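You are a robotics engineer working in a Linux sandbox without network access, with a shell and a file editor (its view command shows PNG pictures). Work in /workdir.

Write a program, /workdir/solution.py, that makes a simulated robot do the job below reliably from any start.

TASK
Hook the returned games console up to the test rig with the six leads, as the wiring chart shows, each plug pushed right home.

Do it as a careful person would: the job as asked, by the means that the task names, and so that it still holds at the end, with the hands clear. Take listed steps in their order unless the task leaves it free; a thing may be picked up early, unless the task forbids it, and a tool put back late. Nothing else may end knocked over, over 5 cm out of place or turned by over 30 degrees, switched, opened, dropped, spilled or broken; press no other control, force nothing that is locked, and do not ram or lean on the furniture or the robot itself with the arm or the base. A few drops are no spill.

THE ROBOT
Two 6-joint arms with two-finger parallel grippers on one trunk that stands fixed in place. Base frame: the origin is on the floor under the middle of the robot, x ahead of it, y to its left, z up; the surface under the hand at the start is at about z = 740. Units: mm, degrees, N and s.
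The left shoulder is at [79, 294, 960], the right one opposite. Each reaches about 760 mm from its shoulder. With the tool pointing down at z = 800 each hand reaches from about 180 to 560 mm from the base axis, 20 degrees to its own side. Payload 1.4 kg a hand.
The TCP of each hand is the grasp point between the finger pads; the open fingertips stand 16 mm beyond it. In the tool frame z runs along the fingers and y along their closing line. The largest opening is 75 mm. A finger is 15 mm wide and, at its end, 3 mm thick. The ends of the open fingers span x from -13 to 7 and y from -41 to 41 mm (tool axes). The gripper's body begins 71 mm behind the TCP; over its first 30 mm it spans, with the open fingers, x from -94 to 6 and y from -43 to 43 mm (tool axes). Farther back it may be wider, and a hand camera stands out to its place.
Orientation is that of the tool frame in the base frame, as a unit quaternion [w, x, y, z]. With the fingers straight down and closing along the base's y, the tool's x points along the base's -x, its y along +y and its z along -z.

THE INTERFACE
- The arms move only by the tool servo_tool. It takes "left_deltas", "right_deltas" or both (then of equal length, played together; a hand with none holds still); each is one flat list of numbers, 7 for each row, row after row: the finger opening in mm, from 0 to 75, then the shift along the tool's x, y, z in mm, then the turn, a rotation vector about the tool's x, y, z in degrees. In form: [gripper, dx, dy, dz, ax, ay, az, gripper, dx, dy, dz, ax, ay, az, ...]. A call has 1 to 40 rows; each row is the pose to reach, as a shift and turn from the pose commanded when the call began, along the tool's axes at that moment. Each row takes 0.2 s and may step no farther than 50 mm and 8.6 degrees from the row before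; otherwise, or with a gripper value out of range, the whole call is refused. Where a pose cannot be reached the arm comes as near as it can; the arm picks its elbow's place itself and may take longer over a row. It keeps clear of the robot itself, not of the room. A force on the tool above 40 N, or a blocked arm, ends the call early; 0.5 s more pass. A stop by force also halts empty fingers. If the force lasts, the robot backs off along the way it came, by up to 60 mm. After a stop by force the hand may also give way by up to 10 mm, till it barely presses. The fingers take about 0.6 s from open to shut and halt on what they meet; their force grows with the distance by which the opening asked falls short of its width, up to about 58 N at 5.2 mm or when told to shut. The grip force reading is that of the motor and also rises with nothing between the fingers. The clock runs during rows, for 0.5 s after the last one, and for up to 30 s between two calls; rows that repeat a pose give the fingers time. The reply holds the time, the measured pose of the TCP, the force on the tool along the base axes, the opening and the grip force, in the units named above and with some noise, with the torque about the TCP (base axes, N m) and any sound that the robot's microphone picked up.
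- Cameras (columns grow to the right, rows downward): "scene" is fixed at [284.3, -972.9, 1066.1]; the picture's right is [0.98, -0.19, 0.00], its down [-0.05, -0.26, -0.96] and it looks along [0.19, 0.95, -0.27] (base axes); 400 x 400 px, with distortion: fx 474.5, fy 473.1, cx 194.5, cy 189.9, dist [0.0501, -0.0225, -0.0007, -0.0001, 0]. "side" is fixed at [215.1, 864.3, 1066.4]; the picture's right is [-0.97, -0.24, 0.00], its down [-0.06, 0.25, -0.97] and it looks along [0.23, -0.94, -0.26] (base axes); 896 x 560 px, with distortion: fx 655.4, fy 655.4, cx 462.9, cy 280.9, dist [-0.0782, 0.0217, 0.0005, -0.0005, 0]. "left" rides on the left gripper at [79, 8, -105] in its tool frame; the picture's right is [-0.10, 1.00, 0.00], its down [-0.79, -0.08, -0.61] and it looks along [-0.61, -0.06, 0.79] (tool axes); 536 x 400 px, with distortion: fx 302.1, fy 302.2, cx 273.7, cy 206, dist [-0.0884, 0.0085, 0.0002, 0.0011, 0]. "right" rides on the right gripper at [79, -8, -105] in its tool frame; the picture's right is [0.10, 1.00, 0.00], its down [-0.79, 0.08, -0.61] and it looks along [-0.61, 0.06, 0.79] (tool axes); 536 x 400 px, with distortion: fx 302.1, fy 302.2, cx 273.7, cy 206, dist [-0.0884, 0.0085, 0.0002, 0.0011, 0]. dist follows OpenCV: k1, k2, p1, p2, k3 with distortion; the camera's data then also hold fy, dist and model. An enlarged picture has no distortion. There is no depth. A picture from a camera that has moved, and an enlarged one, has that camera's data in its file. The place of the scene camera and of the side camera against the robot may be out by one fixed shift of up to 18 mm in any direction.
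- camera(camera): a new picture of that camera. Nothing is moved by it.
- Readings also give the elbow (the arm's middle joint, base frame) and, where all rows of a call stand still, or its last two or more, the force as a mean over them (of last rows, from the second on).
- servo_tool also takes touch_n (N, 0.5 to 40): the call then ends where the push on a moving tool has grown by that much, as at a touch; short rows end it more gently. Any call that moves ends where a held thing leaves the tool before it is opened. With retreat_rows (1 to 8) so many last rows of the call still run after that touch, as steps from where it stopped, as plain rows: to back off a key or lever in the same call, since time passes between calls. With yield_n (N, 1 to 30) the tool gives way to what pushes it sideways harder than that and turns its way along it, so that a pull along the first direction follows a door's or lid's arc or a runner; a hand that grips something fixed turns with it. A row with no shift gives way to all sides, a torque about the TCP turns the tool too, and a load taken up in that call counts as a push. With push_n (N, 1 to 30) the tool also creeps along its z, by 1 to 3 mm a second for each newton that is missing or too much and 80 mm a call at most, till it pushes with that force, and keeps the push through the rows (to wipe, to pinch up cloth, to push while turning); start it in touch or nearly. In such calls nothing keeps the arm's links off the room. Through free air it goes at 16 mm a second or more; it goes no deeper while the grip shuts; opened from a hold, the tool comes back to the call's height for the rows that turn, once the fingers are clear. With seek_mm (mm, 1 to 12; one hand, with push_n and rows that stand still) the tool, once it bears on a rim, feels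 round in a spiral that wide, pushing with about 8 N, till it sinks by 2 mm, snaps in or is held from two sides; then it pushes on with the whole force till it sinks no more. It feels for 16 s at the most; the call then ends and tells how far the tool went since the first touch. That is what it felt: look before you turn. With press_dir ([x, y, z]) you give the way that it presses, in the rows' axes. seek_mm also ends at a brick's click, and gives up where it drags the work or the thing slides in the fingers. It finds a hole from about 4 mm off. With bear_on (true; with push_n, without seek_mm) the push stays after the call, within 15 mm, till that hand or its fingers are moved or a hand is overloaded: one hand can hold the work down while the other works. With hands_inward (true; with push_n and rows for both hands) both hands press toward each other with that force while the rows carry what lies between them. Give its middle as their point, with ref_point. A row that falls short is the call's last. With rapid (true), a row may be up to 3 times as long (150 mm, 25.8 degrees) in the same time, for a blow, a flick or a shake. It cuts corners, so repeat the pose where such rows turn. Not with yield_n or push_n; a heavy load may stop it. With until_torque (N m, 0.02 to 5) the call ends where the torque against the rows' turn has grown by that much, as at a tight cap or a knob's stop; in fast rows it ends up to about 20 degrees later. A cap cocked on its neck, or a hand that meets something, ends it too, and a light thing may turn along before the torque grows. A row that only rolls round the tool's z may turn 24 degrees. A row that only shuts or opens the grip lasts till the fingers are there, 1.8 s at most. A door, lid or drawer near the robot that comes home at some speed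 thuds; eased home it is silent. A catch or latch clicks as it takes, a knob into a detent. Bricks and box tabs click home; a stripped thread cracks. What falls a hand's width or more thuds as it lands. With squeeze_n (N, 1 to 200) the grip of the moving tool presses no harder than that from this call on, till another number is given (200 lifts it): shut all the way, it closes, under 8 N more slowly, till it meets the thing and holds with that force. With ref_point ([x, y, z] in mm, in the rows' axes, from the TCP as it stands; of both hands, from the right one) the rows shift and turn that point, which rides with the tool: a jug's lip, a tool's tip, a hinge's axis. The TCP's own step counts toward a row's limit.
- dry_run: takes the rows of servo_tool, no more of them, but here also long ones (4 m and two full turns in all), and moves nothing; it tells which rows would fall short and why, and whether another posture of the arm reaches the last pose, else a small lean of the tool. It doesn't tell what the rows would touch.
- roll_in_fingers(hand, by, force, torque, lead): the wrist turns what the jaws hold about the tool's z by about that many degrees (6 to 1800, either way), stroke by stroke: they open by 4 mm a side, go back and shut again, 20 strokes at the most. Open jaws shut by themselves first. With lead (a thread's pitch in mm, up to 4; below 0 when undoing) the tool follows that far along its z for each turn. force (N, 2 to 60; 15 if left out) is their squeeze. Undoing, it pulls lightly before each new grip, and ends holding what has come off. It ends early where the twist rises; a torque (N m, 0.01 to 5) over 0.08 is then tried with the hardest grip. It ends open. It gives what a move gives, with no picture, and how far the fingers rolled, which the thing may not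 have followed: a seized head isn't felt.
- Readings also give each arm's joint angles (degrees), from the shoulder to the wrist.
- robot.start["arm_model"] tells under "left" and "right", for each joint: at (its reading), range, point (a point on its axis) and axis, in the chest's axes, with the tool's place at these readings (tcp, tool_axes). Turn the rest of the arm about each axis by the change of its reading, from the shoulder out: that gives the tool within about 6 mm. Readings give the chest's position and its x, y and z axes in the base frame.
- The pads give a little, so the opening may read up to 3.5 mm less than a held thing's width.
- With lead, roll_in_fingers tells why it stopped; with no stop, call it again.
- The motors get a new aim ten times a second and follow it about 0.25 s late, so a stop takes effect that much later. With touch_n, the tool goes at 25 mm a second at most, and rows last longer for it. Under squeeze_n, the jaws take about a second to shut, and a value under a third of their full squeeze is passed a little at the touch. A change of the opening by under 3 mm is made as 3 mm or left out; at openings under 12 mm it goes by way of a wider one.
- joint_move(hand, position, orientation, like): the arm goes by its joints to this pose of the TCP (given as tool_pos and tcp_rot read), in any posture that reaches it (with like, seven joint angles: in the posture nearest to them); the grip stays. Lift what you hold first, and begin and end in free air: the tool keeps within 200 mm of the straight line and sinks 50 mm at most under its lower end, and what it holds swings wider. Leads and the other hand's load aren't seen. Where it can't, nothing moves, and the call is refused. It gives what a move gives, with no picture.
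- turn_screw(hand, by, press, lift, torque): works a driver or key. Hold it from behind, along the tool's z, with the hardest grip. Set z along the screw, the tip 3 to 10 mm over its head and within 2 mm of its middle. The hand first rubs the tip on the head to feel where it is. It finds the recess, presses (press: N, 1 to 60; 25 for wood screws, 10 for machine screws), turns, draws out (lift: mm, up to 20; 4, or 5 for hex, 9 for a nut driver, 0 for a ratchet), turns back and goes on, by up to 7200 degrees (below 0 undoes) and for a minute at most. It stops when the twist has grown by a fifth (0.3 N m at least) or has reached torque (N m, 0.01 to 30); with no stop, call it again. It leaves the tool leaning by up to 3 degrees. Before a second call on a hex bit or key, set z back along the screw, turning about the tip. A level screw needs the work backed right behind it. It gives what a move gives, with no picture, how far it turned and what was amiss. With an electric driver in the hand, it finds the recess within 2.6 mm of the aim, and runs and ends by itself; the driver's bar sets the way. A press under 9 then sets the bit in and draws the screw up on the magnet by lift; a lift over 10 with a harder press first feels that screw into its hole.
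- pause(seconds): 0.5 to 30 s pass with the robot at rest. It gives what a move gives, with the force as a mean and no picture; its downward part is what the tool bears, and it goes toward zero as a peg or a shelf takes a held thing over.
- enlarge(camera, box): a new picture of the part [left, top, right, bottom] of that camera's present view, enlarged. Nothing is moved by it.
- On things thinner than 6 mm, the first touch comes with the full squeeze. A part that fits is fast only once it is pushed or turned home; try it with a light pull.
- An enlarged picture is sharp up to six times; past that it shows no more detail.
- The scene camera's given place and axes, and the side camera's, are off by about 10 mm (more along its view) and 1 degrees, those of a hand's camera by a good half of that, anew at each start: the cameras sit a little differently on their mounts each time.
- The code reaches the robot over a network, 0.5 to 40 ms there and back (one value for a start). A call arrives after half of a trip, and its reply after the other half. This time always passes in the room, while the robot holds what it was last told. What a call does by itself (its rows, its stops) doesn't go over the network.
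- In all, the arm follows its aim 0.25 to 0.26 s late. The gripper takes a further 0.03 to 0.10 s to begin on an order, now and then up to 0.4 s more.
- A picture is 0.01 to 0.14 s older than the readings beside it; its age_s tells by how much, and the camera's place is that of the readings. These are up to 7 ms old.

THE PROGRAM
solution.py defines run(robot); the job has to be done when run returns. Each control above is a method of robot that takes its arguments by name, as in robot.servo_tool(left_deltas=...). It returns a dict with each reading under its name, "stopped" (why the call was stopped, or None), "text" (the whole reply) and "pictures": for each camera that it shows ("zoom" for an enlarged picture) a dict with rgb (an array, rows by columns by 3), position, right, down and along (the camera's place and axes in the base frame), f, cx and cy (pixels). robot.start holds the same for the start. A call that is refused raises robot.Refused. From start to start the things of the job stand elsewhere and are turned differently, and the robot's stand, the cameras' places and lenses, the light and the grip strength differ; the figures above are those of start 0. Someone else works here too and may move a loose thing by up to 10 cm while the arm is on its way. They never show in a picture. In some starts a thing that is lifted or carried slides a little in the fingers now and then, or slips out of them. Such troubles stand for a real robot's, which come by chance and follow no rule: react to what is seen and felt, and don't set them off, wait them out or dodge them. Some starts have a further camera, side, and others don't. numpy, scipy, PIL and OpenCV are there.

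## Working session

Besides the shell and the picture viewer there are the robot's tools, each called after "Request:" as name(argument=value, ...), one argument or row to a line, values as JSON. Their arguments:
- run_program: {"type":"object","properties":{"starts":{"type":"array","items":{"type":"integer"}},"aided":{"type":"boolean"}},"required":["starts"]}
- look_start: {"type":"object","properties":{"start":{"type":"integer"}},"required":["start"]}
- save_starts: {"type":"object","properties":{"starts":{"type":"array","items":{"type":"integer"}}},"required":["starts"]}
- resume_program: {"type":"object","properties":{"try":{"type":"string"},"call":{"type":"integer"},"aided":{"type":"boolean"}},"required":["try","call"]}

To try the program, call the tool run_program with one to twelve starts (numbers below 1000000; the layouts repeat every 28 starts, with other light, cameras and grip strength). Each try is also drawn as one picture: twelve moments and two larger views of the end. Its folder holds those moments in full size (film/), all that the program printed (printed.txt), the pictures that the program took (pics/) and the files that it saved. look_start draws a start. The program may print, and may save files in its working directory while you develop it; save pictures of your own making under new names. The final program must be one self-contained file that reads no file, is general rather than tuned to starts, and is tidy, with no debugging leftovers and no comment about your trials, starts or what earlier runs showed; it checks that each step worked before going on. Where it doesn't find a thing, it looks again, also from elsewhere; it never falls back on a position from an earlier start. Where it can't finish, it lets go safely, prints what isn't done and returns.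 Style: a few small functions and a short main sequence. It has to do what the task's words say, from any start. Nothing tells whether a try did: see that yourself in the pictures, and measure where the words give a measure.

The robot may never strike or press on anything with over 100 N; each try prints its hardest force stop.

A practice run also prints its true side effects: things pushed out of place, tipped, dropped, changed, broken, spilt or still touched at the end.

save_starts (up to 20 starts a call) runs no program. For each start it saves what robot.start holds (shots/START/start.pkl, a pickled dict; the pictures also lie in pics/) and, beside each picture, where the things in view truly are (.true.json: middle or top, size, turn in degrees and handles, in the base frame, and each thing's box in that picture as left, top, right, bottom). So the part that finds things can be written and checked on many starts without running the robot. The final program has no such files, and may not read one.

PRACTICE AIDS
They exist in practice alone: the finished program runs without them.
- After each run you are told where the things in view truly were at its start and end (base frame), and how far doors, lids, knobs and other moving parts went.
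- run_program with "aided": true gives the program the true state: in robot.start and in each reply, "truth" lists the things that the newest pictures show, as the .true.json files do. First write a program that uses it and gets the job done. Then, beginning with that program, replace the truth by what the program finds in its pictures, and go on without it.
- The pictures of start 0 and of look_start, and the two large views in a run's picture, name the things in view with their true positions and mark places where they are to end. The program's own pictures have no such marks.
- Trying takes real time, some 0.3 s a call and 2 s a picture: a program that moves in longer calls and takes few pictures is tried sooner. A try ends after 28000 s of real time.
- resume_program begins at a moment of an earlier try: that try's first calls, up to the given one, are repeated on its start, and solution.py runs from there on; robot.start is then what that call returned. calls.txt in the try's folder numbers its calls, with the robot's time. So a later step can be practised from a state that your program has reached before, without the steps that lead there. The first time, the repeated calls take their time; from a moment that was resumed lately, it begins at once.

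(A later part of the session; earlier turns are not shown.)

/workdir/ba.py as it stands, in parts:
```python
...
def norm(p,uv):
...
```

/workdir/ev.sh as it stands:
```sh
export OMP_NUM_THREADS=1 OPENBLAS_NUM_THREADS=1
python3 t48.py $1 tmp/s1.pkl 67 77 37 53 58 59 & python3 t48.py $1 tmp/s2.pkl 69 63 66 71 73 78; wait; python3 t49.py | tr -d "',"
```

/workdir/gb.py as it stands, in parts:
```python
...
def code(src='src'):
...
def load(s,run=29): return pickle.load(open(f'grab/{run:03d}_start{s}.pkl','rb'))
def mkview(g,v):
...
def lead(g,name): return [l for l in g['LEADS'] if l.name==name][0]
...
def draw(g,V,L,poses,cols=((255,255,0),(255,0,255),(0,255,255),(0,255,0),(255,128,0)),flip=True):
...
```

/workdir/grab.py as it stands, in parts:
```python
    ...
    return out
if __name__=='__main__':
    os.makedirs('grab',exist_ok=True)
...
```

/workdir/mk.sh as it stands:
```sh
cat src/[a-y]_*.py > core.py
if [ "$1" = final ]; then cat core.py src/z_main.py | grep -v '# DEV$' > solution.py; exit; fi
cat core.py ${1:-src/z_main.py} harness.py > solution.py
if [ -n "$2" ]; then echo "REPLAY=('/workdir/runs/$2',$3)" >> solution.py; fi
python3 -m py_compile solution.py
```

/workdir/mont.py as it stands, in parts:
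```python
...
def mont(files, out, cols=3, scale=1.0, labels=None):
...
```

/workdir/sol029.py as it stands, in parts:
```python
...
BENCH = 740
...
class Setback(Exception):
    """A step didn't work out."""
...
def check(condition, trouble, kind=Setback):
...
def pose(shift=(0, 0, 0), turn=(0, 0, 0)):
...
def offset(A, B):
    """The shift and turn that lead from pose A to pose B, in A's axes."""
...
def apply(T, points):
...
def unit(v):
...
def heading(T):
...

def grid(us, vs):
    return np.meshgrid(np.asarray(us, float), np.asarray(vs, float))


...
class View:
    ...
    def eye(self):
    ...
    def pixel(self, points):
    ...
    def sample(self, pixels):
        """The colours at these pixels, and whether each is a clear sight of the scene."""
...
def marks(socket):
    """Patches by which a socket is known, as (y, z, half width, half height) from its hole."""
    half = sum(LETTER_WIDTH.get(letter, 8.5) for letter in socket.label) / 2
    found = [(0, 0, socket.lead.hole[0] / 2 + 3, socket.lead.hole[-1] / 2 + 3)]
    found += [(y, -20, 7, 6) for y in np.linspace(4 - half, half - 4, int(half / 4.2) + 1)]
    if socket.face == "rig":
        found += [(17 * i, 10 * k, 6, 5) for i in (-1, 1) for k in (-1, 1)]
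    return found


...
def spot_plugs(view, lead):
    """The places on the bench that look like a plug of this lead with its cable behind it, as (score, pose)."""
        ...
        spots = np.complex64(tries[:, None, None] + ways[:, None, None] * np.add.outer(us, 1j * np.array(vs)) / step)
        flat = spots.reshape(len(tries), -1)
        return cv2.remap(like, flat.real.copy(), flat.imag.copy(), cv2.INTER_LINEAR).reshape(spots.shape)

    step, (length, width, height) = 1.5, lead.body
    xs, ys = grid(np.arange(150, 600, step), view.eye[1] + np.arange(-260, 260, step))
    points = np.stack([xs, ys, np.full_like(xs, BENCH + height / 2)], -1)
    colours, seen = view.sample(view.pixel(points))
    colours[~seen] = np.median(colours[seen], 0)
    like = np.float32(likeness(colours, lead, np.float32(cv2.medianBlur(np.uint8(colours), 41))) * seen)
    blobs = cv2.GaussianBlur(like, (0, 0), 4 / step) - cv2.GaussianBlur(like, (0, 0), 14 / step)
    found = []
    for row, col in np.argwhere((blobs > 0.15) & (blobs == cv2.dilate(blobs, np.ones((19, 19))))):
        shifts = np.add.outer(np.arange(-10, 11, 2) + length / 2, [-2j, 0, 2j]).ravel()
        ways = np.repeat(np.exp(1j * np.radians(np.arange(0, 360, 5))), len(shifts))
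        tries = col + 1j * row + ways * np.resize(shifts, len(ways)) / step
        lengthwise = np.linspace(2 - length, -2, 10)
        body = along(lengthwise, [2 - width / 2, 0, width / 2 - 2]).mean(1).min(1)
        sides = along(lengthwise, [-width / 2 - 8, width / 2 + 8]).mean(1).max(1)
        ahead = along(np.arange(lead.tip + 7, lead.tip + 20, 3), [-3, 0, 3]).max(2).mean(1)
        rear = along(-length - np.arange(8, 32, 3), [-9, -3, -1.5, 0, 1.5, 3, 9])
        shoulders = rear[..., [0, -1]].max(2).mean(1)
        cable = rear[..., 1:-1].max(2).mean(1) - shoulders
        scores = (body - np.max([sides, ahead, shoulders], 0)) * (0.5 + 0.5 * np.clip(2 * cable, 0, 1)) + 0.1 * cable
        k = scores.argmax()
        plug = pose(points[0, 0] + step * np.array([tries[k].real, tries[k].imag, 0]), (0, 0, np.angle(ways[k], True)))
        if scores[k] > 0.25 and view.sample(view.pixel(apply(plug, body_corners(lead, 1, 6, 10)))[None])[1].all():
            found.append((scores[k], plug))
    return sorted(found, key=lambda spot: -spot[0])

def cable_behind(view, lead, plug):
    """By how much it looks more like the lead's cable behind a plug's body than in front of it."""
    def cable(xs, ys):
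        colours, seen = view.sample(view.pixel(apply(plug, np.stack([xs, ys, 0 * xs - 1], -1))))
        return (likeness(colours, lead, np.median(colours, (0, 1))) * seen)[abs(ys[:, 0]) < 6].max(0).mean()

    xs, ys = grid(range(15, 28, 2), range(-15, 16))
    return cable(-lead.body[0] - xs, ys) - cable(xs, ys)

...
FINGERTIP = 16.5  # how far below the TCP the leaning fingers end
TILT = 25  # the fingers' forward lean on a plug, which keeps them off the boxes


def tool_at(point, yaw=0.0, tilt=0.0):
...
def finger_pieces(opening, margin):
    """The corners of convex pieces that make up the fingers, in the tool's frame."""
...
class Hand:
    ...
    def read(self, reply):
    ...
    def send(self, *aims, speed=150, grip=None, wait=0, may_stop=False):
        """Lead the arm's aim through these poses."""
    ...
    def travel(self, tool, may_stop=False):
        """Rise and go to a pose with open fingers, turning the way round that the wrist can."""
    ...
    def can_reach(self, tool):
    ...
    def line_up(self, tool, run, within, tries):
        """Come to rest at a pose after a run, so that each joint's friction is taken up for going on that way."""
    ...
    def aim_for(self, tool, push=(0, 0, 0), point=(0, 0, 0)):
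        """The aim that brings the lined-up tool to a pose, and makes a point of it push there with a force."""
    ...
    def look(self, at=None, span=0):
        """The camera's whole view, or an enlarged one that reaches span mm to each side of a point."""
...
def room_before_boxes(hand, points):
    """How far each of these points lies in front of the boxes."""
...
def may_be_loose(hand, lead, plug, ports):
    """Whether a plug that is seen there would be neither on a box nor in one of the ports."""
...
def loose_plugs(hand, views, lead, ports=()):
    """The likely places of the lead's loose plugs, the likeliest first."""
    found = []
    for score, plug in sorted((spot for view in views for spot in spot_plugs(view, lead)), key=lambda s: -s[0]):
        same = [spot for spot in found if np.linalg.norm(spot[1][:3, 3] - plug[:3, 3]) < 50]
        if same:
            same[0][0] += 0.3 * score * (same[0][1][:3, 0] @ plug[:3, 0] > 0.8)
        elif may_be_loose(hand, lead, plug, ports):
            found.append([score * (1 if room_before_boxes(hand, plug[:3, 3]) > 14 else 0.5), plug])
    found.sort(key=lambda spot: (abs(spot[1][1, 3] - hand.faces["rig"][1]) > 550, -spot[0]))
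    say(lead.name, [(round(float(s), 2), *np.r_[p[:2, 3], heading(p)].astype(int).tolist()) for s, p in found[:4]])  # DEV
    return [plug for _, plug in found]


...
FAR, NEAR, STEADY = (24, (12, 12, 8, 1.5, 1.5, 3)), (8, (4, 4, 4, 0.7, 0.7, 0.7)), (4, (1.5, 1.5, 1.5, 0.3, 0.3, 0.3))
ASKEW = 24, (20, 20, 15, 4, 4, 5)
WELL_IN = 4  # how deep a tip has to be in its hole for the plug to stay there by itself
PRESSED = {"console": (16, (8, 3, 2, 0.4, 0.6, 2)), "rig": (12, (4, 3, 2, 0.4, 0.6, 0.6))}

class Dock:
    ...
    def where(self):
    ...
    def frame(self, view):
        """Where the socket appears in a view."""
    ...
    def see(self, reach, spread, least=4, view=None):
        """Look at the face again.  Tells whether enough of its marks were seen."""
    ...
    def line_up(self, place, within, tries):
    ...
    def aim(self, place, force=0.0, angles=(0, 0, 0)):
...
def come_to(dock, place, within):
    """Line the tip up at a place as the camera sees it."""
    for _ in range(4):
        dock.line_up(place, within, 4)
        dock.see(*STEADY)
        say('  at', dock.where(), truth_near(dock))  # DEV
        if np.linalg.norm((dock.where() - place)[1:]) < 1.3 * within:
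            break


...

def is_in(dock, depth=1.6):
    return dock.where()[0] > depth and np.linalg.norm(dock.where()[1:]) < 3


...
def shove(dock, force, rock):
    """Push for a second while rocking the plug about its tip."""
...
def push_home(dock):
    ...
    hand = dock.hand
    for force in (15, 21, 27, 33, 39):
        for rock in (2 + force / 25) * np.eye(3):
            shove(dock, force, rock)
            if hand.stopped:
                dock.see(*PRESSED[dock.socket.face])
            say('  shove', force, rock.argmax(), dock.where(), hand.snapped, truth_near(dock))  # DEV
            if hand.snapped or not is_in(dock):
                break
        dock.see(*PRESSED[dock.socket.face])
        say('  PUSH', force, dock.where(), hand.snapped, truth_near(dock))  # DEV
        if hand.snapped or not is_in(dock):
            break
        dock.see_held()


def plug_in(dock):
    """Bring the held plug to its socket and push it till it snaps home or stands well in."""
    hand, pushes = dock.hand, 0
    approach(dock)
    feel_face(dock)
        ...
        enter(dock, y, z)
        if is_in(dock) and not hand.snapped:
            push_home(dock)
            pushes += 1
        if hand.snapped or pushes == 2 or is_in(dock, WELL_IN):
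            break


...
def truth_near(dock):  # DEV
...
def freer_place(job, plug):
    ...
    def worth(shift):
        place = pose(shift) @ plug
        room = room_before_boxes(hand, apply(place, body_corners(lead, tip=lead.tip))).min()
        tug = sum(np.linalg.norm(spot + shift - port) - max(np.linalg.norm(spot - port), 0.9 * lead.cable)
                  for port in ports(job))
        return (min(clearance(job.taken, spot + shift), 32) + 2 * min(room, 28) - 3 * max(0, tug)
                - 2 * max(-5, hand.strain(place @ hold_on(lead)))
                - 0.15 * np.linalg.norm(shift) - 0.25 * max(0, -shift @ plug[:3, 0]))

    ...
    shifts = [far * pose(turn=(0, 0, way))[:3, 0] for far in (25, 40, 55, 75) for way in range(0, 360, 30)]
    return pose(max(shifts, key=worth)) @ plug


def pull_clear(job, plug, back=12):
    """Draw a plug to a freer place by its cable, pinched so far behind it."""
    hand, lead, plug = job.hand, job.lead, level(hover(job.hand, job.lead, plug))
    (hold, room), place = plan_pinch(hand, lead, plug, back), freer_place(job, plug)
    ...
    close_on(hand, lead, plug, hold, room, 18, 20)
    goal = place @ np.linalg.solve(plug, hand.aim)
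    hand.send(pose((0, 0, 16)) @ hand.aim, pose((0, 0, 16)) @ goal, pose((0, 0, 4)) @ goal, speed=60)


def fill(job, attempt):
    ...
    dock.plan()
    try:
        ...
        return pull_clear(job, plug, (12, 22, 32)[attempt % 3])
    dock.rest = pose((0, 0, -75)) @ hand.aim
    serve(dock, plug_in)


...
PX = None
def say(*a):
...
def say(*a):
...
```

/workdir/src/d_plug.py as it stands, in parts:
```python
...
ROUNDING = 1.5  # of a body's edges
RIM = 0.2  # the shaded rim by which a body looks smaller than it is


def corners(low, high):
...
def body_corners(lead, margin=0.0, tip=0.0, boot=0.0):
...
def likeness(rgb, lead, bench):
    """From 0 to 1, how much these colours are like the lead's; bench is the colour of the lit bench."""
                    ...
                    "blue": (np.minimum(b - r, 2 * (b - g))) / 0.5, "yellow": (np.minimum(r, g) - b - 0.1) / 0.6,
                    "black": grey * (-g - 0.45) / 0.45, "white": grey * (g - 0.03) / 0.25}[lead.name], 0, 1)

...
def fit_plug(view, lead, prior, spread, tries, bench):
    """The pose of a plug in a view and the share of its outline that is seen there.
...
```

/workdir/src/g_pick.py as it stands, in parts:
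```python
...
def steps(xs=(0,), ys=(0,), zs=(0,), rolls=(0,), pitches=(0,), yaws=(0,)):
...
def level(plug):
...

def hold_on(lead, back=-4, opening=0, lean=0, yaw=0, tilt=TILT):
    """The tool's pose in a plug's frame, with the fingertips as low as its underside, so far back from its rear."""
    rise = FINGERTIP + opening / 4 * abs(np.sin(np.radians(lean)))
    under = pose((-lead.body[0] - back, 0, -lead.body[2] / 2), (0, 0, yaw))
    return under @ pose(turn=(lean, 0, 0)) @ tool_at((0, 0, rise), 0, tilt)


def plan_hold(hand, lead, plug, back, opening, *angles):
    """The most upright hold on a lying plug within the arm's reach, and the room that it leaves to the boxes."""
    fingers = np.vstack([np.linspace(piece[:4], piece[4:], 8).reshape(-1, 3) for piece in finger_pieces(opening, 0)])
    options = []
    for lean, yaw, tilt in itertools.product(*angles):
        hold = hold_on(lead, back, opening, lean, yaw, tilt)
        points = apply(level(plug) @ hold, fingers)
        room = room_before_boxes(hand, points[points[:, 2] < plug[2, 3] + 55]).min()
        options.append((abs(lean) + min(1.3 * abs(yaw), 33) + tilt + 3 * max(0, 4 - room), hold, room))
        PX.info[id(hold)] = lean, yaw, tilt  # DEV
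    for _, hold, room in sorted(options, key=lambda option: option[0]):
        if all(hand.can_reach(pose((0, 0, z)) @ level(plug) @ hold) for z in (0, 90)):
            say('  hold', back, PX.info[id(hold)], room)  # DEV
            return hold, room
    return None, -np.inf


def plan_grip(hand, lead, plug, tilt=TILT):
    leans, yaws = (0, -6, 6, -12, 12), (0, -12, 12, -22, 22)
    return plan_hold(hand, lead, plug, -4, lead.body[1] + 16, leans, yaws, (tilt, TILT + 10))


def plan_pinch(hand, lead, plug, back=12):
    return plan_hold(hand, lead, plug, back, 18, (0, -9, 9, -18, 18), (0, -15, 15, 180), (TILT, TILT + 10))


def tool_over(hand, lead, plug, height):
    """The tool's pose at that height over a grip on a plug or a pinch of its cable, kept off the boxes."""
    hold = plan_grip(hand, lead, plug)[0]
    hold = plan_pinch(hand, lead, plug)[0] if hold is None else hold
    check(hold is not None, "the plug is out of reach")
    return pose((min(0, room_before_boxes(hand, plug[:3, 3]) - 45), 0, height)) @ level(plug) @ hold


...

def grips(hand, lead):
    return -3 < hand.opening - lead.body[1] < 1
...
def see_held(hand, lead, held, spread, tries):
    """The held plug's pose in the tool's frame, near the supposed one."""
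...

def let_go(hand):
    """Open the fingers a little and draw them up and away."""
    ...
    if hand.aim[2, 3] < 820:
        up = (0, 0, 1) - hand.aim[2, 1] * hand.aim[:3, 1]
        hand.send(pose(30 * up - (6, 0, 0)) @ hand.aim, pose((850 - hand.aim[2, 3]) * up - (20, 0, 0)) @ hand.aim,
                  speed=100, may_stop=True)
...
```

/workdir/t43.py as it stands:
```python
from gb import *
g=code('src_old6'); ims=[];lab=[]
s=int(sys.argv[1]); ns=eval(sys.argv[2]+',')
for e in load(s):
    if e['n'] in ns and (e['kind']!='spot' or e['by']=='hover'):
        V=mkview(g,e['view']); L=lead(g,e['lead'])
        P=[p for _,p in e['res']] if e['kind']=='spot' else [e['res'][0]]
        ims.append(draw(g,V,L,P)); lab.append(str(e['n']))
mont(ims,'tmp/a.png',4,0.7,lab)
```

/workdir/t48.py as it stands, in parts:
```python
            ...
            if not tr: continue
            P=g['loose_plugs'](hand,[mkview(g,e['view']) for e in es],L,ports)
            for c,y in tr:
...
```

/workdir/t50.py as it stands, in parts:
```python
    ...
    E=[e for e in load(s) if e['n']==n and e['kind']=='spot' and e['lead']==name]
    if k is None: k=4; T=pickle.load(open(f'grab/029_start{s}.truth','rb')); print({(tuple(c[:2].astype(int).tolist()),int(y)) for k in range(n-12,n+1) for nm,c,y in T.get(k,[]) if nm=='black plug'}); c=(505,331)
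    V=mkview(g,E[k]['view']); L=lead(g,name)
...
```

View /workdir/tmp/a.png

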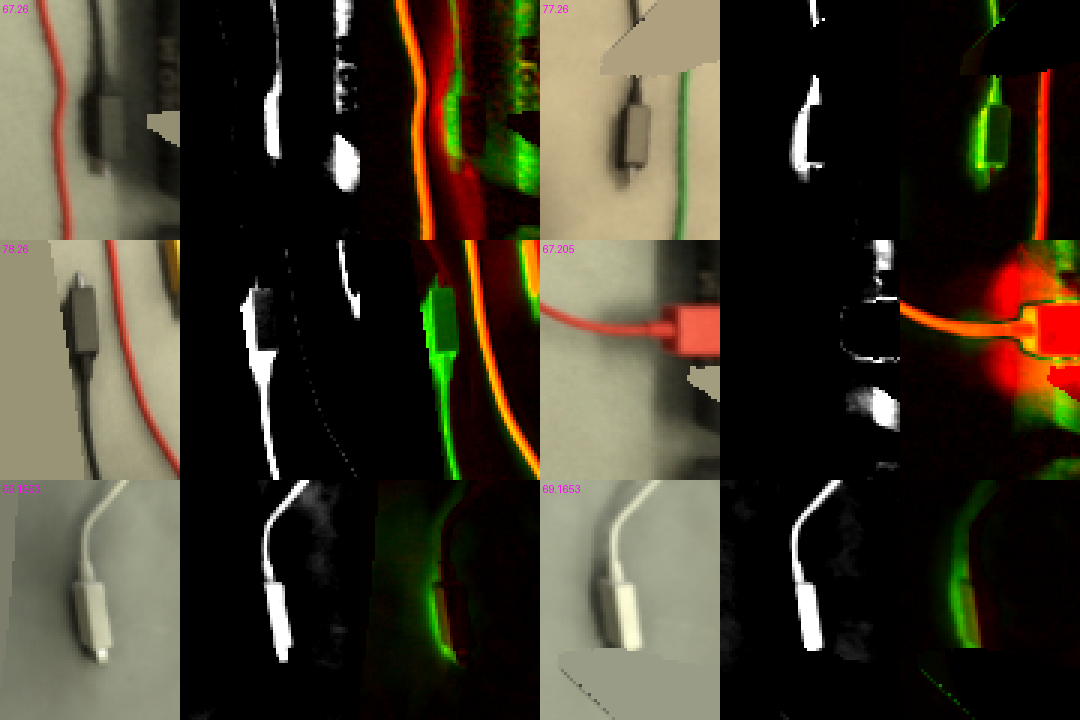

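```bash
cd /workdir && cat > t51.py <<'EOF'
from gb import *
import itertools, types, re
from multiprocessing import Pool
src=''.join(open(f).read() for f in sorted(glob.glob('src/*.py')))
CASES=[]
for s in (67,77,37,53,58,59,69,63,66,71,73,78):
    D=[e for e in load(s) if e['kind']=='spot' and e['by']!='hover' and e['lead'] in sys.argv[1].split(',')]; T=pickle.load(open(f'grab/029_start{s}.truth','rb'))
    for (n,name),es in itertools.groupby(D,lambda e:(e['n'],e['lead'])):
        tr=[]
        for k in range(n-13,n+1):
            for nm,c,y in T.get(k,[]):
                if nm==name+' plug' and not any(np.linalg.norm(c-c2)<15 for c2,_ in tr): tr.append((c,y))
        if any(t[0][2]<768 for t in tr): CASES.append((s,n,name,list(es),tr))
def test(subs):
    t=src
    for a,b in subs: assert t.count(a)==1,a; t=t.replace(a,b)
    t=t.replace('return [plug for _, plug in found]','return found')
    g={'say':lambda *a:None}; exec(t,g); M=[];bad=[];err=[]
    for s,n,name,es,tr in CASES:
        L=lead(g,name); hand=types.SimpleNamespace(faces=es[0]['faces'],sign=1 if L.hand=='left' else -1); g['HAND']=hand
        ports=[c+(16,0,0) for c,y in tr if c[2]>768]; tr=[t for t in tr if t[0][2]<768]
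        P=g['loose_plugs'](hand,[mkview(g,e['view']) for e in es],L,ports)
        mid=[g['apply'](p,(-L.body[0]/2,0,0))[:2] for _,p in P]
        false=max([sc for (sc,p),m in zip(P,mid) if all(np.linalg.norm(m-c[:2])>=35 for c,_ in tr) and abs(p[1,3]-hand.faces['rig'][1])<550]+[0.2])
        for c,y in tr:
            k=[i for i,m in enumerate(mid) if np.linalg.norm(m-c[:2])<35]
            sc=P[k[0]][0] if k else 0; a=(g['heading'](P[k[0]][1])-y+180)%360-180 if k else 0
            M.append(sc-false)
            if k: err.append((np.linalg.norm(mid[k[0]]-c[:2]),abs(a)))
            if sc<=false or abs(a)>25: bad.append('%d:%d%s%s'%(s,n,name[0],'' if k else '-')+('^' if abs(a)>25 else ''))
    return 'margin %s err %s %s'%(np.percentile(100*np.array(M),[5,15,50]).round(),np.percentile(err,90,axis=0),' '.join(bad))
BL=lambda a,b:('grey * (-g - 0.45) / 0.45','grey * (-g - %s) / %s'%(a,b))
SI=lambda d:('[-width / 2 - 8, width / 2 + 8]','[-width / 2 - %d, width / 2 + %d]'%(d,d))
MASK=lambda d:('    colours[~seen] =','    seen &= room_before_boxes(HAND, points) > %d\n    colours[~seen] ='%d)
NARROW=('[2 - width / 2, 0, width / 2 - 2]).mean(1).min(1)','[[2 - width / 2, width / 2 - 2, 2 - height / 2, height / 2 - 2, 0]][0]).mean(1)\n        body = 0.5 * body.min(1) + 0.5 * body[:, 2:].min(1)')
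MEAN=('[2 - width / 2, 0, width / 2 - 2]).mean(1).min(1)','[2 - width / 2, 0, width / 2 - 2]).mean(1)\n        body = 0.5 * body.min(1) + 0.5 * body.mean(1)')
SH=lambda d:('[-9, -3, -1.5, 0, 1.5, 3, 9]','[-%d, -3, -1.5, 0, 1.5, 3, %d]'%(d,d))
SOFT=('width / 2 + 8]).mean(1).max(1)','width / 2 + 8]).mean((1, 2))')
PERC=('cv2.medianBlur(np.uint8(colours), 41)','cv2.medianBlur(np.uint8(colours), 61)')
V=eval(sys.argv[2])
if __name__=='__main__':
    with Pool(2) as p:
        for v,r in zip(V,p.imap(test,[eval('['+v+']') for v in V])): print(v,'->',r,flush=True)
EOF
export OMP_NUM_THREADS=1 OPENBLAS_NUM_THREADS=1; time python3 t51.py black "['','MASK(-5)','BL(.2,.35)','BL(.2,.35),MASK(-5)','BL(.2,.35),MASK(-5),SI(13)','BL(.2,.35),MASK(5),SI(13)','BL(.3,.3),MASK(0),SI(12)','BL(.15,.5),MASK(0),SI(12),SH(12)','MEAN,MASK(0)','BL(.2,.35),MASK(0),SOFT']"; python3 t51.py white "['','NARROW','MEAN','NARROW,MASK(0)']"
```

```text
 -> margin [-25.  13.  60.] err [24.8  6.6] 67:26b^ 67:205b- 77:26b 77:212b 59:591b 78:26b
MASK(-5) -> margin [-30.  -5.  49.] err [24.9  7. ] 67:26b 67:26b 67:205b^ 67:277b 67:277b 77:26b 77:212b 77:371b 53:315b 53:417b 53:464b 59:26b 59:591b 69:770b 63:321b
BL(.2,.35) -> margin [-54.  24.  82.] err [25.3  6. ] 67:26b 67:26b 67:205b^ 77:212b 37:417b- 53:315b 59:26b 66:618b 66:618b-
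BL(.2,.35),MASK(-5) -> margin [-9. 26. 86.] err [25.1  6. ] 67:26b 67:205b- 37:417b- 59:26b 66:618b 66:618b- 78:26b
BL(.2,.35),MASK(-5),SI(13) -> margin [-27.  16.  68.] err [26.4  6. ] 67:26b^ 67:205b^ 77:212b 37:417b- 59:26b 59:591b 66:618b 66:618b- 78:26b
BL(.2,.35),MASK(5),SI(13) -> margin [-66.  -5.  71.] err [25.9  5. ] 67:26b 67:205b 67:277b 67:277b 77:212b 37:417b- 53:26b 59:26b 59:591b 66:618b 66:618b- 73:26b 78:26b
BL(.3,.3),MASK(0),SI(12) -> margin [-50.  -5.  76.] err [25.3  6. ] 67:26b 67:26b- 67:205b- 77:26b 77:212b 53:26b 59:26b 59:591b 59:591b 66:618b 66:618b 73:26b
BL(.15,.5),MASK(0),SI(12),SH(12) -> margin [-80.   5.  67.] err [25.5  7. ] 67:26b^ 67:26b- 67:205b- 77:26b 77:212b 77:212b- 53:26b 59:26b 59:591b 73:26b
MEAN,MASK(0) -> margin [-40. -17.  34.] err [24.9  6.7] 67:26b 67:26b- 67:205b- 67:277b 67:277b 67:597b 77:26b 77:212b 77:272b 53:26b 53:315b 53:417b 53:417b 58:26b 59:26b 59:591b 69:770b 69:969b 66:618b 71:26b 78:978b
BL(.2,.35),MASK(0),SOFT -> margin [-58.   4.  80.] err [25.2  6. ] 67:26b 67:26b- 67:205b 37:417b- 53:26b 59:26b 59:591b 66:618b 66:618b- 78:26b
 -> margin [-20.  63. 101.] err [12.7  5. ] 69:1575w- 69:1593w- 69:1653w- 69:1680w- 69:1698w-
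NARROW -> margin [28. 46. 90.] err [12.5  5.2] 69:1575w- 69:1593w^ 69:1653w^ 69:1680w- 69:1698w^
MEAN -> margin [26. 56. 93.] err [12.6  5. ] 69:1575w- 69:1593w^ 69:1653w^ 69:1680w- 69:1698w^
NARROW,MASK(0) -> margin [ 36.  83. 121.] err [12.1  5.2] 69:1575w- 69:1593w^ 69:1653w^ 69:1680w- 69:1698w^
real	3m12.380s
user	6m6.679s
sys	0m4.767s
```

```bash
cd /workdir && python3 - <<'EOF'
s=open('t51.py').read()
s=s.replace("V=eval(","""G1=('def spot_plugs(view, lead):','def spot_plugs(view, lead, gain):')
G2=('np.float32(cv2.medianBlur(','gain * np.float32(cv2.medianBlur(')
G=lambda *a:('for view in views for spot in spot_plugs(view, lead))','for view in views for gain in %s for spot in spot_plugs(view, lead, gain))'%(a,))
RM=lambda a,b:('(1 if room_before_boxes(hand, plug[:3, 3]) > 14 else 0.5)','np.clip((room_before_boxes(hand, plug[:3, 3]) + %d) / %d, 0.3, 1)'%(a,b))
RM2=('same[0][0] += 0.3 * score *','same[0][0] += 0.3 * score * np.clip(room_before_boxes(hand, plug[:3, 3]) / 30, 0.3, 1) *')
V=eval(""")
open('t51.py','w').write(s)
EOF
export OMP_NUM_THREADS=1 OPENBLAS_NUM_THREADS=1; time python3 t51.py black "['G1,G2,G(1,1.3)','G1,G2,G(1,1.3),RM(0,30),RM2','G1,G2,G(1.15)','G1,G2,G(1,1.3),RM(0,30),RM2,MASK(-10)','RM(0,30),RM2','G1,G2,G(1,1.2,1.45),RM(0,30),RM2']"
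```

```text
G1,G2,G(1,1.3) -> margin [-41.   7. 128.] err [25.2  6. ] 67:26b 67:26b 67:205b^ 67:277b 67:277b 77:26b 77:212b 53:315b 59:591b 78:26b
G1,G2,G(1,1.3),RM(0,30),RM2 -> margin [ 12.  81. 161.] err [25.2  6. ] 67:205b^ 77:26b 77:212b
G1,G2,G(1.15) -> margin [-40.   6.  74.] err [26.1  7. ] 67:26b^ 67:205b^ 67:277b 67:277b 77:26b 77:212b 53:315b 53:417b 59:591b 59:591b 78:26b
G1,G2,G(1,1.3),RM(0,30),RM2,MASK(-10) -> margin [ 19.  77. 159.] err [24.8  6. ] 67:205b 77:26b 77:212b
RM(0,30),RM2 -> margin [ 2. 35. 81.] err [24.8  6.6] 67:26b^ 67:205b- 77:26b 77:212b 59:591b
G1,G2,G(1,1.2,1.45),RM(0,30),RM2 -> margin [  6.  89. 221.] err [24.2  6. ] 67:26b 67:205b- 66:618b 66:618b-
real	4m29.086s
user	6m46.067s
sys	0m28.835s
```

```bash
cd /workdir && cat > ed.py <<'EOF'
def sub(f,a,b):
    f='src/'+f+'.py'; s=open(f).read(); assert s.count(a)==1,(f,a,s.count(a)); open(f,'w').write(s.replace(a,b))
def between(f,a,b,new):
    f='src/'+f+'.py'; s=open(f).read(); i=s.index(a); j=s.index(b,i+1) if b else len(s); open(f,'w').write(s[:i]+new+s[j:])
EOF
python3 - <<'EOF'
from ed import *
between('d_spot','def spot_plugs','def cable_behind','''def plug_shapes(like, lead):
    """Where a map of likeness shows a plug with its cable behind it, as (score, place, way) in complex numbers."""
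    def along(us, vs):
        """The likeness on these lines of each try, as an array of tries by us by vs."""
        spots = np.complex64((tries[:, None, None] + ways[:, None, None] * np.add.outer(us, 1j * np.array(vs))) / MAP_STEP)
        flat = spots.reshape(len(tries), -1)
        return cv2.remap(like, flat.real.copy(), flat.imag.copy(), cv2.INTER_LINEAR).reshape(spots.shape)

    length, width, height = lead.body
    blobs = cv2.GaussianBlur(like, (0, 0), 4 / MAP_STEP) - cv2.GaussianBlur(like, (0, 0), 14 / MAP_STEP)
    shifts = np.add.outer(np.arange(-10, 11, 2) + length / 2, [-2j, 0, 2j]).ravel()
    ways = np.repeat(np.exp(1j * np.radians(np.arange(0, 360, 5))), len(shifts))
    lengthwise = np.linspace(2 - length, -2, 10)
    for row, col in np.argwhere((blobs > 0.15) & (blobs == cv2.dilate(blobs, np.ones((19, 19))))):
        tries = MAP_STEP * (col + 1j * row) + ways * np.resize(shifts, len(ways))
        body = sum(along(lengthwise, [2 - size / 2, 0, size / 2 - 2]).mean(1).min(1) for size in (width, height)) / 2
        sides = along(lengthwise, [-width / 2 - 8, width / 2 + 8]).mean(1).max(1)
        ahead = along(np.arange(lead.tip + 7, lead.tip + 20, 3), [-3, 0, 3]).max(2).mean(1)
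        rear = along(-length - np.arange(8, 32, 3), [-9, -3, -1.5, 0, 1.5, 3, 9])
        shoulders = rear[..., [0, -1]].max(2).mean(1)
        cable = rear[..., 1:-1].max(2).mean(1) - shoulders
        scores = (body - np.max([sides, ahead, shoulders], 0)) * (0.5 + 0.5 * np.clip(2 * cable, 0, 1)) + 0.1 * cable
        yield scores.max(), tries[scores.argmax()], ways[scores.argmax()]


def spot_plugs(view, lead):
    """The places on the bench that look like a plug of this lead, as (score, pose), the best first."""
    xs, ys = grid(np.arange(150, 600, MAP_STEP), view.eye[1] + np.arange(-260, 260, MAP_STEP))
    points = np.stack([xs, ys, np.full_like(xs, BENCH + lead.body[2] / 2)], -1)
    colours, seen = view.sample(view.pixel(points))
    colours[~seen] = np.median(colours[seen], 0)
    bench, found = np.float32(cv2.medianBlur(np.uint8(colours), 41)), []
    for sheen in (1, 1.3):
        for score, place, way in plug_shapes(np.float32(likeness(colours, lead, sheen * bench) * seen), lead):
            plug = pose(points[0, 0] + (place.real, place.imag, 0), (0, 0, np.angle(way, True)))
            if score > 0.25 and view.sample(view.pixel(apply(plug, body_corners(lead, 1, 6, 10)))[None])[1].all():
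                found.append((score, plug))
    return sorted(found, key=lambda spot: -spot[0])


''')
sub('d_plug','RIM = 0.2  # the shaded rim by which a body looks smaller than it is\n','RIM = 0.2  # the shaded rim by which a body looks smaller than it is\nMAP_STEP = 1.5  # a pixel\'s size in a map of the bench\n')
sub('f_find','''        if same:
            same[0][0] += 0.3 * score * (same[0][1][:3, 0] @ plug[:3, 0] > 0.8)
        elif may_be_loose(hand, lead, plug, ports):
            found.append([score * (1 if room_before_boxes(hand, plug[:3, 3]) > 14 else 0.5), plug])
''','''        score *= np.clip(room_before_boxes(hand, plug[:3, 3]) / 30, 0.3, 1)
        if same:
            same[0][0] += 0.3 * score * (same[0][1][:3, 0] @ plug[:3, 0] > 0.8)
        elif may_be_loose(hand, lead, plug, ports):
            found.append([score, plug])
''')
sub('a_head','''def grid(us, vs):''','''def roll_of(T):
    return np.degrees(np.arctan2(T[2, 1], T[2, 2]))


def grid(us, vs):''')
between('g_pick','def hold_on','def grips','''def hold_on(lead, back=-4, opening=0, lean=0, yaw=0, tilt=TILT):
    """The tool's pose in a plug's frame, with the fingertips as low as its underside, so far back from its rear."""
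    rise = FINGERTIP - lead.body[2] / 2 + opening / 4 * abs(np.sin(np.radians(lean)))
    return pose((-lead.body[0] - back, 0, 0), (0, 0, yaw)) @ pose(turn=(lean, 0, 0)) @ tool_at((0, 0, rise), 0, tilt)


def finger_room(hand, tool, opening):
    """How far the fingers stay from the boxes at this pose of the tool near the bench."""
    points = np.vstack([np.linspace(piece[:4], piece[4:], 8).reshape(-1, 3) for piece in finger_pieces(opening, 0)])
    points = apply(tool, points)
    return room_before_boxes(hand, points[points[:, 2] < points[:, 2].min() + 62]).min()


def plan_hold(hand, lead, plug, back, opening, roll, *angles):
    """The hold on a lying plug that leans most nearly by the roll within the arm's reach, and its room to the boxes."""
    options = []
    for lean, yaw, tilt in itertools.product(*angles):
        hold = hold_on(lead, back, opening, roll + lean, yaw * (abs(roll) < 10 or abs(yaw) < 90), tilt)
        room = finger_room(hand, level(plug) @ hold, opening)
        options.append((abs(lean) + min(1.3 * abs(yaw), 33) + tilt + 3 * max(0, 4 - room), hold, room))
        PX.info[id(hold)] = int(roll + lean), yaw, tilt  # DEV
    for _, hold, room in sorted(options, key=lambda option: option[0]):
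        if all(hand.can_reach(pose((0, 0, z)) @ level(plug) @ hold) for z in (0, 90)):
            say('  hold', back, PX.info[id(hold)], room)  # DEV
            return hold, room
    return None, -np.inf


def marked_roll(plug):
    return roll_of(plug) if abs(roll_of(plug)) > 12 else 0


def plan_grip(hand, lead, plug, tilt=TILT):
    if abs(roll_of(plug)) > MOST_LEAN:
        return None, -np.inf
    return plan_hold(hand, lead, plug, -4, lead.body[1] + 16, marked_roll(plug),
                     (0, -6, 6, -12, 12), (0, -12, 12, -22, 22), (tilt, TILT + 10))


def plan_pinch(hand, lead, plug, back=12):
    return plan_hold(hand, lead, plug, back, 18, np.clip(marked_roll(plug) / 2, -MOST_LEAN, MOST_LEAN),
                     (0, -9, 9, -18, 18, -30, 30), (0, -15, 15, 180), (TILT, TILT + 10))


def tool_over(hand, lead, plug, height):
    """The tool's pose at that height over a grip on a plug or a pinch of its cable, kept off the boxes."""
    hold = plan_grip(hand, lead, plug)[0]
    hold = plan_pinch(hand, lead, plug)[0] if hold is None else hold
    check(hold is not None, "the plug is out of reach")
    tool = level(plug) @ hold
    return pose(height * upward(tool) + (min(0, room_before_boxes(hand, plug[:3, 3]) - 45), 0, 0)) @ tool


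def upward(tool):
    """The steepest way up between the fingers, for a millimetre of height."""
    return (np.array([0, 0, 1]) - tool[2, 1] * tool[:3, 1]) / (1 - tool[2, 1] ** 2)


def fit_rolled(view, lead, plug, bench):
    """A fit near this pose that allows for any roll of the plug and for a wrong distance from the camera."""
    sight = np.r_[unit(apply(np.linalg.inv(level(plug)), view.eye)), 0, 0, 0]
    tries = steps(range(-8, 9, 2), range(-4, 5, 2), rolls=range(-75, 91, 15))
    plug, share = fit_plug(view, lead, level(plug), (14, 8, 10, 60, 3.5, 8),
                           np.vstack([tries + far * sight for far in (-12, 0, 12, 24)]), bench)
    alike = 90 if len(lead.hole) == 1 else 180
    return plug @ pose(turn=(-alike * round(roll_of(plug) / alike), 0, 0)), share


def see_lying(hand, lead, plug, span, reach, turn):
    """A closer look at a plug that lies within reach and turn of this pose.

    Gives its pose, the share of its outline that is seen, and how clearly its cable is seen to leave at the rear.
    """
    view = hand.look(apply(plug, (-lead.body[0] / 2, 0, 0)), span)
    tries = steps(range(-reach - 2, reach + 3, 2), range(-reach, reach + 1, 2), yaws=range(-12, 13, 6) if turn > 3 else (0,))
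    seen, share = fit_plug(view, lead, plug, (reach + 2, reach, 5, turn, turn, 2 * turn), tries, hand.bench)
    if share < 0.85:
        other = fit_rolled(view, lead, seen, hand.bench)
        say('  rolled', share, offset(level(seen), other[0]), other[1])  # DEV
        seen, share = other if other[1] > max(share + 0.1, 0.78) else (seen, share)
    say('  plug', seen[:3, 3], heading(seen), int(roll_of(seen)), offset(plug, seen), share)  # DEV
    check(share > 0.45, "no plug is seen there")
    return seen, share, cable_behind(view, lead, level(seen))


def hover(hand, lead, plug):
    """Go over a plug that lies about there and find it again from close by."""
    for _ in range(2):
        hand.travel(tool_over(hand, lead, level(plug), 90) @ pose((15, 0, 0)))
        near = [spot for _, spot in spot_plugs(hand.look(), lead) if np.linalg.norm(spot[:3, 3] - plug[:3, 3]) < 45]
        plug, share, cable = see_lying(hand, lead, (near + [plug])[0], 60, 16, 3.5)
        say('  tail', cable, len(near))  # DEV
        check(share + abs(cable) > 1.25, "what lies there isn't the plug")
        if cable > 0:
            hand.grip = lead.body[1] + 30
            hand.line_up(tool_over(hand, lead, plug, 60), (6, 0, -35), 1.5, 1)
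            return see_lying(hand, lead, plug, 50, 8, 2)[0]
        plug = plug @ pose((-lead.body[0], 0, 0), (0, 0, 180))
    raise Setback("it's unclear which way the plug points")


def close_on(hand, lead, plug, hold, room, opening, leeway):
    """Lower the fingers to the bench at a hold on the plug and shut them.  Gives the plug's pose in the tool's frame."""
    hand.grip, down = opening, (0 if room > 12 else 0.43, 0, 0) - upward(level(plug) @ hold)
    hand.line_up(pose(-18 * down) @ level(plug) @ hold, 35 * down, 1.5, 3)
    plug = see_lying(hand, lead, plug, 36, 6, 1.5)[0]
    goal = level(plug) @ hold
    for depth in (-7, 5, 9, 13):
        hand.send(hand.aim_for(pose(depth * down) @ goal), speed=30)
        miss = (hand.tool - goal)[:3, 3] - min(depth, 0) * down
        say('  down', depth, miss @ goal[:3, 1], miss[2], 'room', room)  # DEV
        check(abs(miss @ goal[:3, 1]) < leeway and miss[2] < leeway, "something is in the fingers' way", Crowded)
        if depth > 0 and miss[2] + depth > 2.5:
            break
    held = np.linalg.solve(hand.tool, plug)
    hand.send(hand.aim, grip=0, wait=3)
    say('  width', hand.opening - lead.body[1])  # DEV
    return held


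''')
sub('g_pick','''        up = (0, 0, 1) - hand.aim[2, 1] * hand.aim[:3, 1]
''','''        up = upward(hand.aim)
''')
sub('e_hand','''TILT = 25  # the fingers' forward lean on a plug, which keeps them off the boxes
''','''TILT = 25  # the fingers' forward lean on a plug, which keeps them off the boxes
MOST_LEAN = 32  # how far the fingers may lean sideways on the bench
''')
EOF
sh ev.sh src
```

```text
hover 195 none []
 far [(67 1237 red [-3.0 -7.0 -16.0]) (67 1447 red [6.0 5.0 15.0]) (67 1541 red [18.0 -9.0 -10.0]) (67 1573 red [12.0 7.0 14.0]) (67 1686 red [15.0 7.0 14.0]) (77 379 black [-23.0 -5.0 1.0]) (77 434 green [19.0 -2.0 -2.0]) (37 114 red [-19.0 -5.0 -4.0]) (37 419 black [21.0 1.0 3.0]) (66 554 red [19.0 -1.0 2.0]) (66 620 black [19.0 1.0 0.0]) (78 625 green [34.0 1.0 3.0])] flipped 1
survey 363 none [(69 1575 white) (69 1680 white)]
 low [(67 205 black 9) (77 26 black 1) (77 212 black 1) (37 106 red 1)]
 turned [(67 205 black -173) (67 1204 red -163) (67 1333 red 172) (67 1356 red -163) (67 1442 red 172) (67 1466 red -163) (67 1515 red -163) (67 1539 red -163) (67 1632 red 172) (69 1593 white -90) (69 1653 white -90) (69 1698 white -90)]
```

```bash
cd /workdir && python3 - <<'EOF'
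from ed import *
sub('g_pick','''    return pose((-lead.body[0] - back, 0, 0), (0, 0, yaw)) @ pose(turn=(lean, 0, 0)) @ tool_at((0, 0, rise), 0, tilt)''','''    return pose((-lead.body[0] - back, 0, 0), (lean, 0, 0)) @ tool_at((0, 0, rise), yaw, tilt)''')
sub('g_pick','yaw * (abs(roll) < 10 or abs(yaw) < 90)','yaw')
sub('g_pick','''    tries = steps(range(-reach - 2, reach + 3, 2), range(-reach, reach + 1, 2), yaws=range(-12, 13, 6) if turn > 3 else (0,))
''','''    yaws = range(-12, 13, 6) if turn > 3 else (0,)
    tries = steps(range(-reach - 2, reach + 3, 2), range(-reach, reach + 1, 2), yaws=yaws)
    tries[:, :3] = tries[:, :3] @ level(plug)[:3, :3].T @ plug[:3, :3]
''')
sub('g_pick','''def let_go(hand):''','''def laid_flat(hand, aim, plug, place):
    """The aim that lays a plug, taken up with this aim, at a place, and as nearly upright as the hand can turn it."""
    for share in np.linspace(1, 0, 6):
        goal = place @ pose(turn=(-share * marked_roll(plug), 0, 0)) @ np.linalg.solve(level(plug), aim)
        leaning = np.degrees(np.arcsin(abs(goal[2, 1])))
        if leaning < MOST_LEAN + 4 and finger_room(hand, goal, 25) > 0 and hand.can_reach(goal):
            break
    say('  flat', int(roll_of(plug)), share, leaning)  # DEV
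    return goal


def let_go(hand):''')
sub('z_main','''        place = pose(shift) @ plug
''','''        place = pose(shift) @ level(plug)
''')
sub('z_main','2 * min(room, 28) - 3','2 * min(room, 28 + abs(roll_of(plug)) / 2)\n                - 3')
sub('z_main','''- 3 * max(0, tug)
                - 2 * max''','''- 3 * max(0, tug) - 2 * max''')
sub('z_main','return pose(max(shifts, key=worth)) @ plug','return pose(max(shifts, key=worth)) @ level(plug)')
sub('z_main','''    """Draw a plug to a freer place by its cable, pinched so far behind it."""
    hand, lead, plug = job.hand, job.lead, level(hover(job.hand, job.lead, plug))''','''    """Draw a plug to a freer place by its cable, pinched so far behind it, and turn it upright on the way."""
    hand, lead, plug = job.hand, job.lead, hover(job.hand, job.lead, plug)''')
sub('z_main','goal = place @ np.linalg.solve(plug, hand.aim)','goal = laid_flat(hand, hand.aim, plug, place)')
sub('z_main','dock.rest = pose((0, 0, -75)) @ hand.aim','dock.rest = laid_flat(hand, pose((0, 0, -75)) @ hand.aim, plug, level(plug))')
sub('h_dock','''WELL_IN = 4  # how deep a tip has to be in its hole for the plug to stay there by itself
''','''MAYBE_IN, SURELY_IN, WELL_IN = 0.4, 1.6, 4  # depths of a tip in its hole; at the last the plug stays there by itself
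''')
sub('h_dock','''def is_in(dock, depth=1.6):
    return dock.where()[0] > depth and np.linalg.norm(dock.where()[1:]) < 3''','''def is_in(dock, depth):
    return dock.where()[0] > depth and np.linalg.norm(dock.where()[1:]) < 3.4''')
sub('h_dock','''        dock.see(*STEADY)
        say('  at',''','''        if not dock.see(*STEADY):
            dock.see(*NEAR)
        say('  at',''')
between('h_dock','    for force in (15, 21','def plug_in','''    for force in (15, 21, 27, 33, 39):
        depth = MAYBE_IN if force == 15 else SURELY_IN
        for rock in (2 + force / 25) * np.eye(3):
            shove(dock, force, rock)
            if hand.stopped:
                dock.see(*PRESSED[dock.socket.face])
            say('  shove', force, rock.argmax(), dock.where(), hand.snapped, truth_near(dock))  # DEV
            if hand.snapped or not is_in(dock, depth):
                break
        dock.see(*PRESSED[dock.socket.face])
        say('  PUSH', force, dock.where(), hand.snapped, truth_near(dock))  # DEV
        if hand.snapped or not is_in(dock, SURELY_IN):
            break
        dock.see_held()


''')
sub('h_dock','if is_in(dock) and not hand.snapped:','if is_in(dock, MAYBE_IN) and not hand.snapped:')
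sub('h_dock','pushes == 2','pushes == 3')
EOF
sh mk.sh && python3 lint.py; grep -h -B1 -A6 'PUSH 15 .*False' runs/029_start{69,53}/log.txt | grep -E 'PUSH' | cut -c1-100 | head -20
```

```text
undefined set()
unused {'live', '__enter__', '__init__', '__getattr__', '__exit__'}
[115 136s] PUSH 15 [10.2 0.7 -0. ] False [[512., 29., 774., -3., 90.])]
[118 139s] PUSH 21 [13.5 0.7 0.5] True [[518., 29., 774., -3., 91.])]
[947 1460s] PUSH 15 [0.6 -1. 3.3] False [[510., 120., 791., -3., 95.])]
[1013 1560s] PUSH 15 [5.7 0.4 0.1] False [[516., 123., 774., -4., 90.])]
[1016 1562s] PUSH 21 [8.7 0.5 0.4] True [[519., 122., 775., -3., 88.])]
[1091 1665s] PUSH 15 [4.7 1. 0.2] False [[507., -62., 775., -2., 88.])]
[1094 1668s] PUSH 21 [8.6 0.6 0.4] True [[520., -65., 774., -3., 89.])]
[1393 2070s] PUSH 15 [4.8 1. -0.5] False [[514., -205., 774., 1., 91.])]
[1396 2072s] PUSH 21 [9.4 0.6 -0.1] True [[518., -205., 774., 1., 90.])]
[226 284s] PUSH 15 [4.9 0. 0.8] False [[494., -64., 775., -2., 89.])]
[229 287s] PUSH 21 [9. 0.8 1.8] True [[514., -63., 774., -2., 90.])]
[284 353s] PUSH 15 [5.8 -0.8 0.6] False [[514., 163., 775., -2., 88.])]
[287 356s] PUSH 21 [9.6 -0.5 0. ] True [[517., 163., 775., -1., 89.])]
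[363 457s] PUSH 15 [2.3 0.1 1.3] False [[510., 267., 778., 0., 105.])]
[368 464s] PUSH 21 [3.8 0.1 -2.4] False [[511., 268., 776., 1., 110.])]
[385 489s] PUSH 15 [1.8 -0.5 1.7] False [[510., 267., 787., 0., 105.])]
[390 495s] PUSH 21 [1.9 0.1 1.5] False [[510., 267., 786., 0., 105.])]
[560 706s] PUSH 15 [5.6 -0.2 0. ] False [[515., -16., 774., -5., 90.])]
[563 709s] PUSH 21 [9.6 0.1 -0.2] True [[519., -17., 774., -4., 90.])]
[628 794s] PUSH 15 [3. -0.2 1.6] False [[515., -209., 774., -5., 91.])]
```

```bash
cd /workdir && f(){ awk -F'[][ ]' -v a=$2 -v b=$3 '$2>=a && $2<=b' runs/029_start$1/log.txt | grep -E 'held|PECK|TOUCH|PUSH|width|down|DONE|==' | sed -E 's/ [0-9]+s\]/]/; s/\[\[/T[/; s/\]\)\]/]/; s/, +/ /g; s/\.([] ])/\1/g' | cut -c1-90; }; f 69 830 950 | head -24; echo; f 53 315 392 | head -22; python3 t43.py 69 840,847,856,871,886,944,985,992
```

```text
[830] == black DC IN [295.3 104.5] -100.05
[833] down -7 [1 -2 0.9] room 192.64
[834] down 5 [1.5 -1 1.7] room 192.64
[835] width -0.9
[840] held [-0.8 -0.1 0.5 -5 1 0.1] 0.67 w -0.9
[849] TOUCH black [2.1 -0.8 6.9] T[509 121 782 -4 89]
[850] held [0.1 -0 0.5 -1 1.2 0 ] 0.7 w -0.9
[870] held [-0 0 -3.8 -2.4 1.6 0 ] 0.65 w -0.9
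[870] PECK (0 0) [4.2 0.5 -4 ] T[512 122 774 -3 90]
[879] held [0.1 0 -1.5 -1.1 1 -0 ] 0.64 w -0.9
[879] PECK (0 0) [0.7 -1.3 -2.4] T[509 120 777 -4 91]
[889] held [0.1 -0 -1.5 0.7 0.3 -0.1] 0.52 w -0.9
[889] PECK (0 -1.2) [0.9 -0.2 -2.6] T[509 121 778 -3 92]
[899] held [0.3 0.1 -0.2 0.6 6.3 -0 ] 0.59 w -0.9
[899] PECK (0 1.2) [1 0.5 -0.1] T[509 122 781 -3 92]
[922] held [-0.1 -0 -7.7 -1.9 1.7 0.1] 0.65 w -0.9
[922] PECK (1.2 0) [2 0.9 -7 ] T[509 122 779 -2 99]
[945] held [0.3 0.2 -0.4 0.7 -4.5 -0.3] 0.44 w -0.9
[945] PECK (-1.2 0) [2.6 -0.5 2.5] T[509 120 787 -2 101]
[947] PUSH 15 [0.6 -1 3.3] False T[510 120 791 -3 95]
[948] DONE False [-1.3 -1.6 3.2]

[320] == black DC OUT [394.5 259.7] 78.27
[323] down -7 [-0.1 -0.5 0.4] room 114.09
[324] down 5 [-0 -0.3 3.7] room 114.09
[325] width -0.8
[329] held [0.9 0 -0.1 -1.7 -0.4 0 ] 0.8 w -1.1
[336] TOUCH black [3.8 -0.8 6.4] T[509 267 782 0 89]
[337] held [0.2 0.1 1.4 0.7 2 -0 ] 0.69 w -1.1
[346] held [-0.1 -0 -6.4 -0.4 5.8 -0 ] 0.7 w -1.1
[346] PECK (0 0) [4.1 0.1 -7.4] T[513 267 773 0 92]
[353] held [0.1 0 -1.1 -0.3 8.5 -0 ] 0.56 w -1.1
[353] PECK (0 0) [0.9 -1.5 -1.5] T[509 266 779 0 97]
[361] held [0 0 -8.3 -0.2 6.3 -0.1] 0.39 w -1.1
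[361] PECK (0 -1.2) [2.9 0 2.2] T[510 267 779 1 106]
[363] PUSH 15 [2.3 0.1 1.3] False T[510 267 778 0 105]
[364] held [0.1 -0 -2.7 0.9 5.1 0 ] 0.41 w -1.1
[368] PUSH 21 [3.8 0.1 -2.4] False T[511 268 776 1 110]
[369] held [0.1 0.1 -5.2 -0.3 -6.5 -0.2] 0.51 w -1.1
[372] PUSH 27 [-2.7 2.3 -9 ] False T[510 268 779 1 106]
[383] held [0.1 -0 -0.1 -0.1 0.8 -0.1] 0.41 w -1.1
[383] PECK (0 1.2) [1.9 -0.6 2.1] T[510 266 787 0 105]
[385] PUSH 15 [1.8 -0.5 1.7] False T[510 267 787 0 105]
[386] held [0.1 -0.1 -0.1 -0.9 0.7 -0 ] 0.39 w -1.1
```

```bash
cd /workdir && cat > t52.py <<'EOF'
from gb import *
g=code('src'); ims=[];lab=[]
for a in sys.argv[1:]:
  s,ns=a.split(':')
  for e in load(int(s)):
    if e['n'] in eval(ns+',') and e['kind']=='see_held':
        V=mkview(g,e['view']); V.raw=np.uint8(255*(V.raw/255)**0.65)
        ims.append(draw(g,V,lead(g,e['lead']),[e['prior'],e['res'][0]])[:,100:440]); lab.append('%s %d %.2f'%(s,e['n'],e['res'][1]))
        ims.append(draw(g,V,lead(g,e['lead']),[])[:,100:440]); lab.append('')
mont(ims,'tmp/a.png',4,1,lab)
EOF
python3 t52.py 69:850,870 53:337,346
```

```text
(no output)
```

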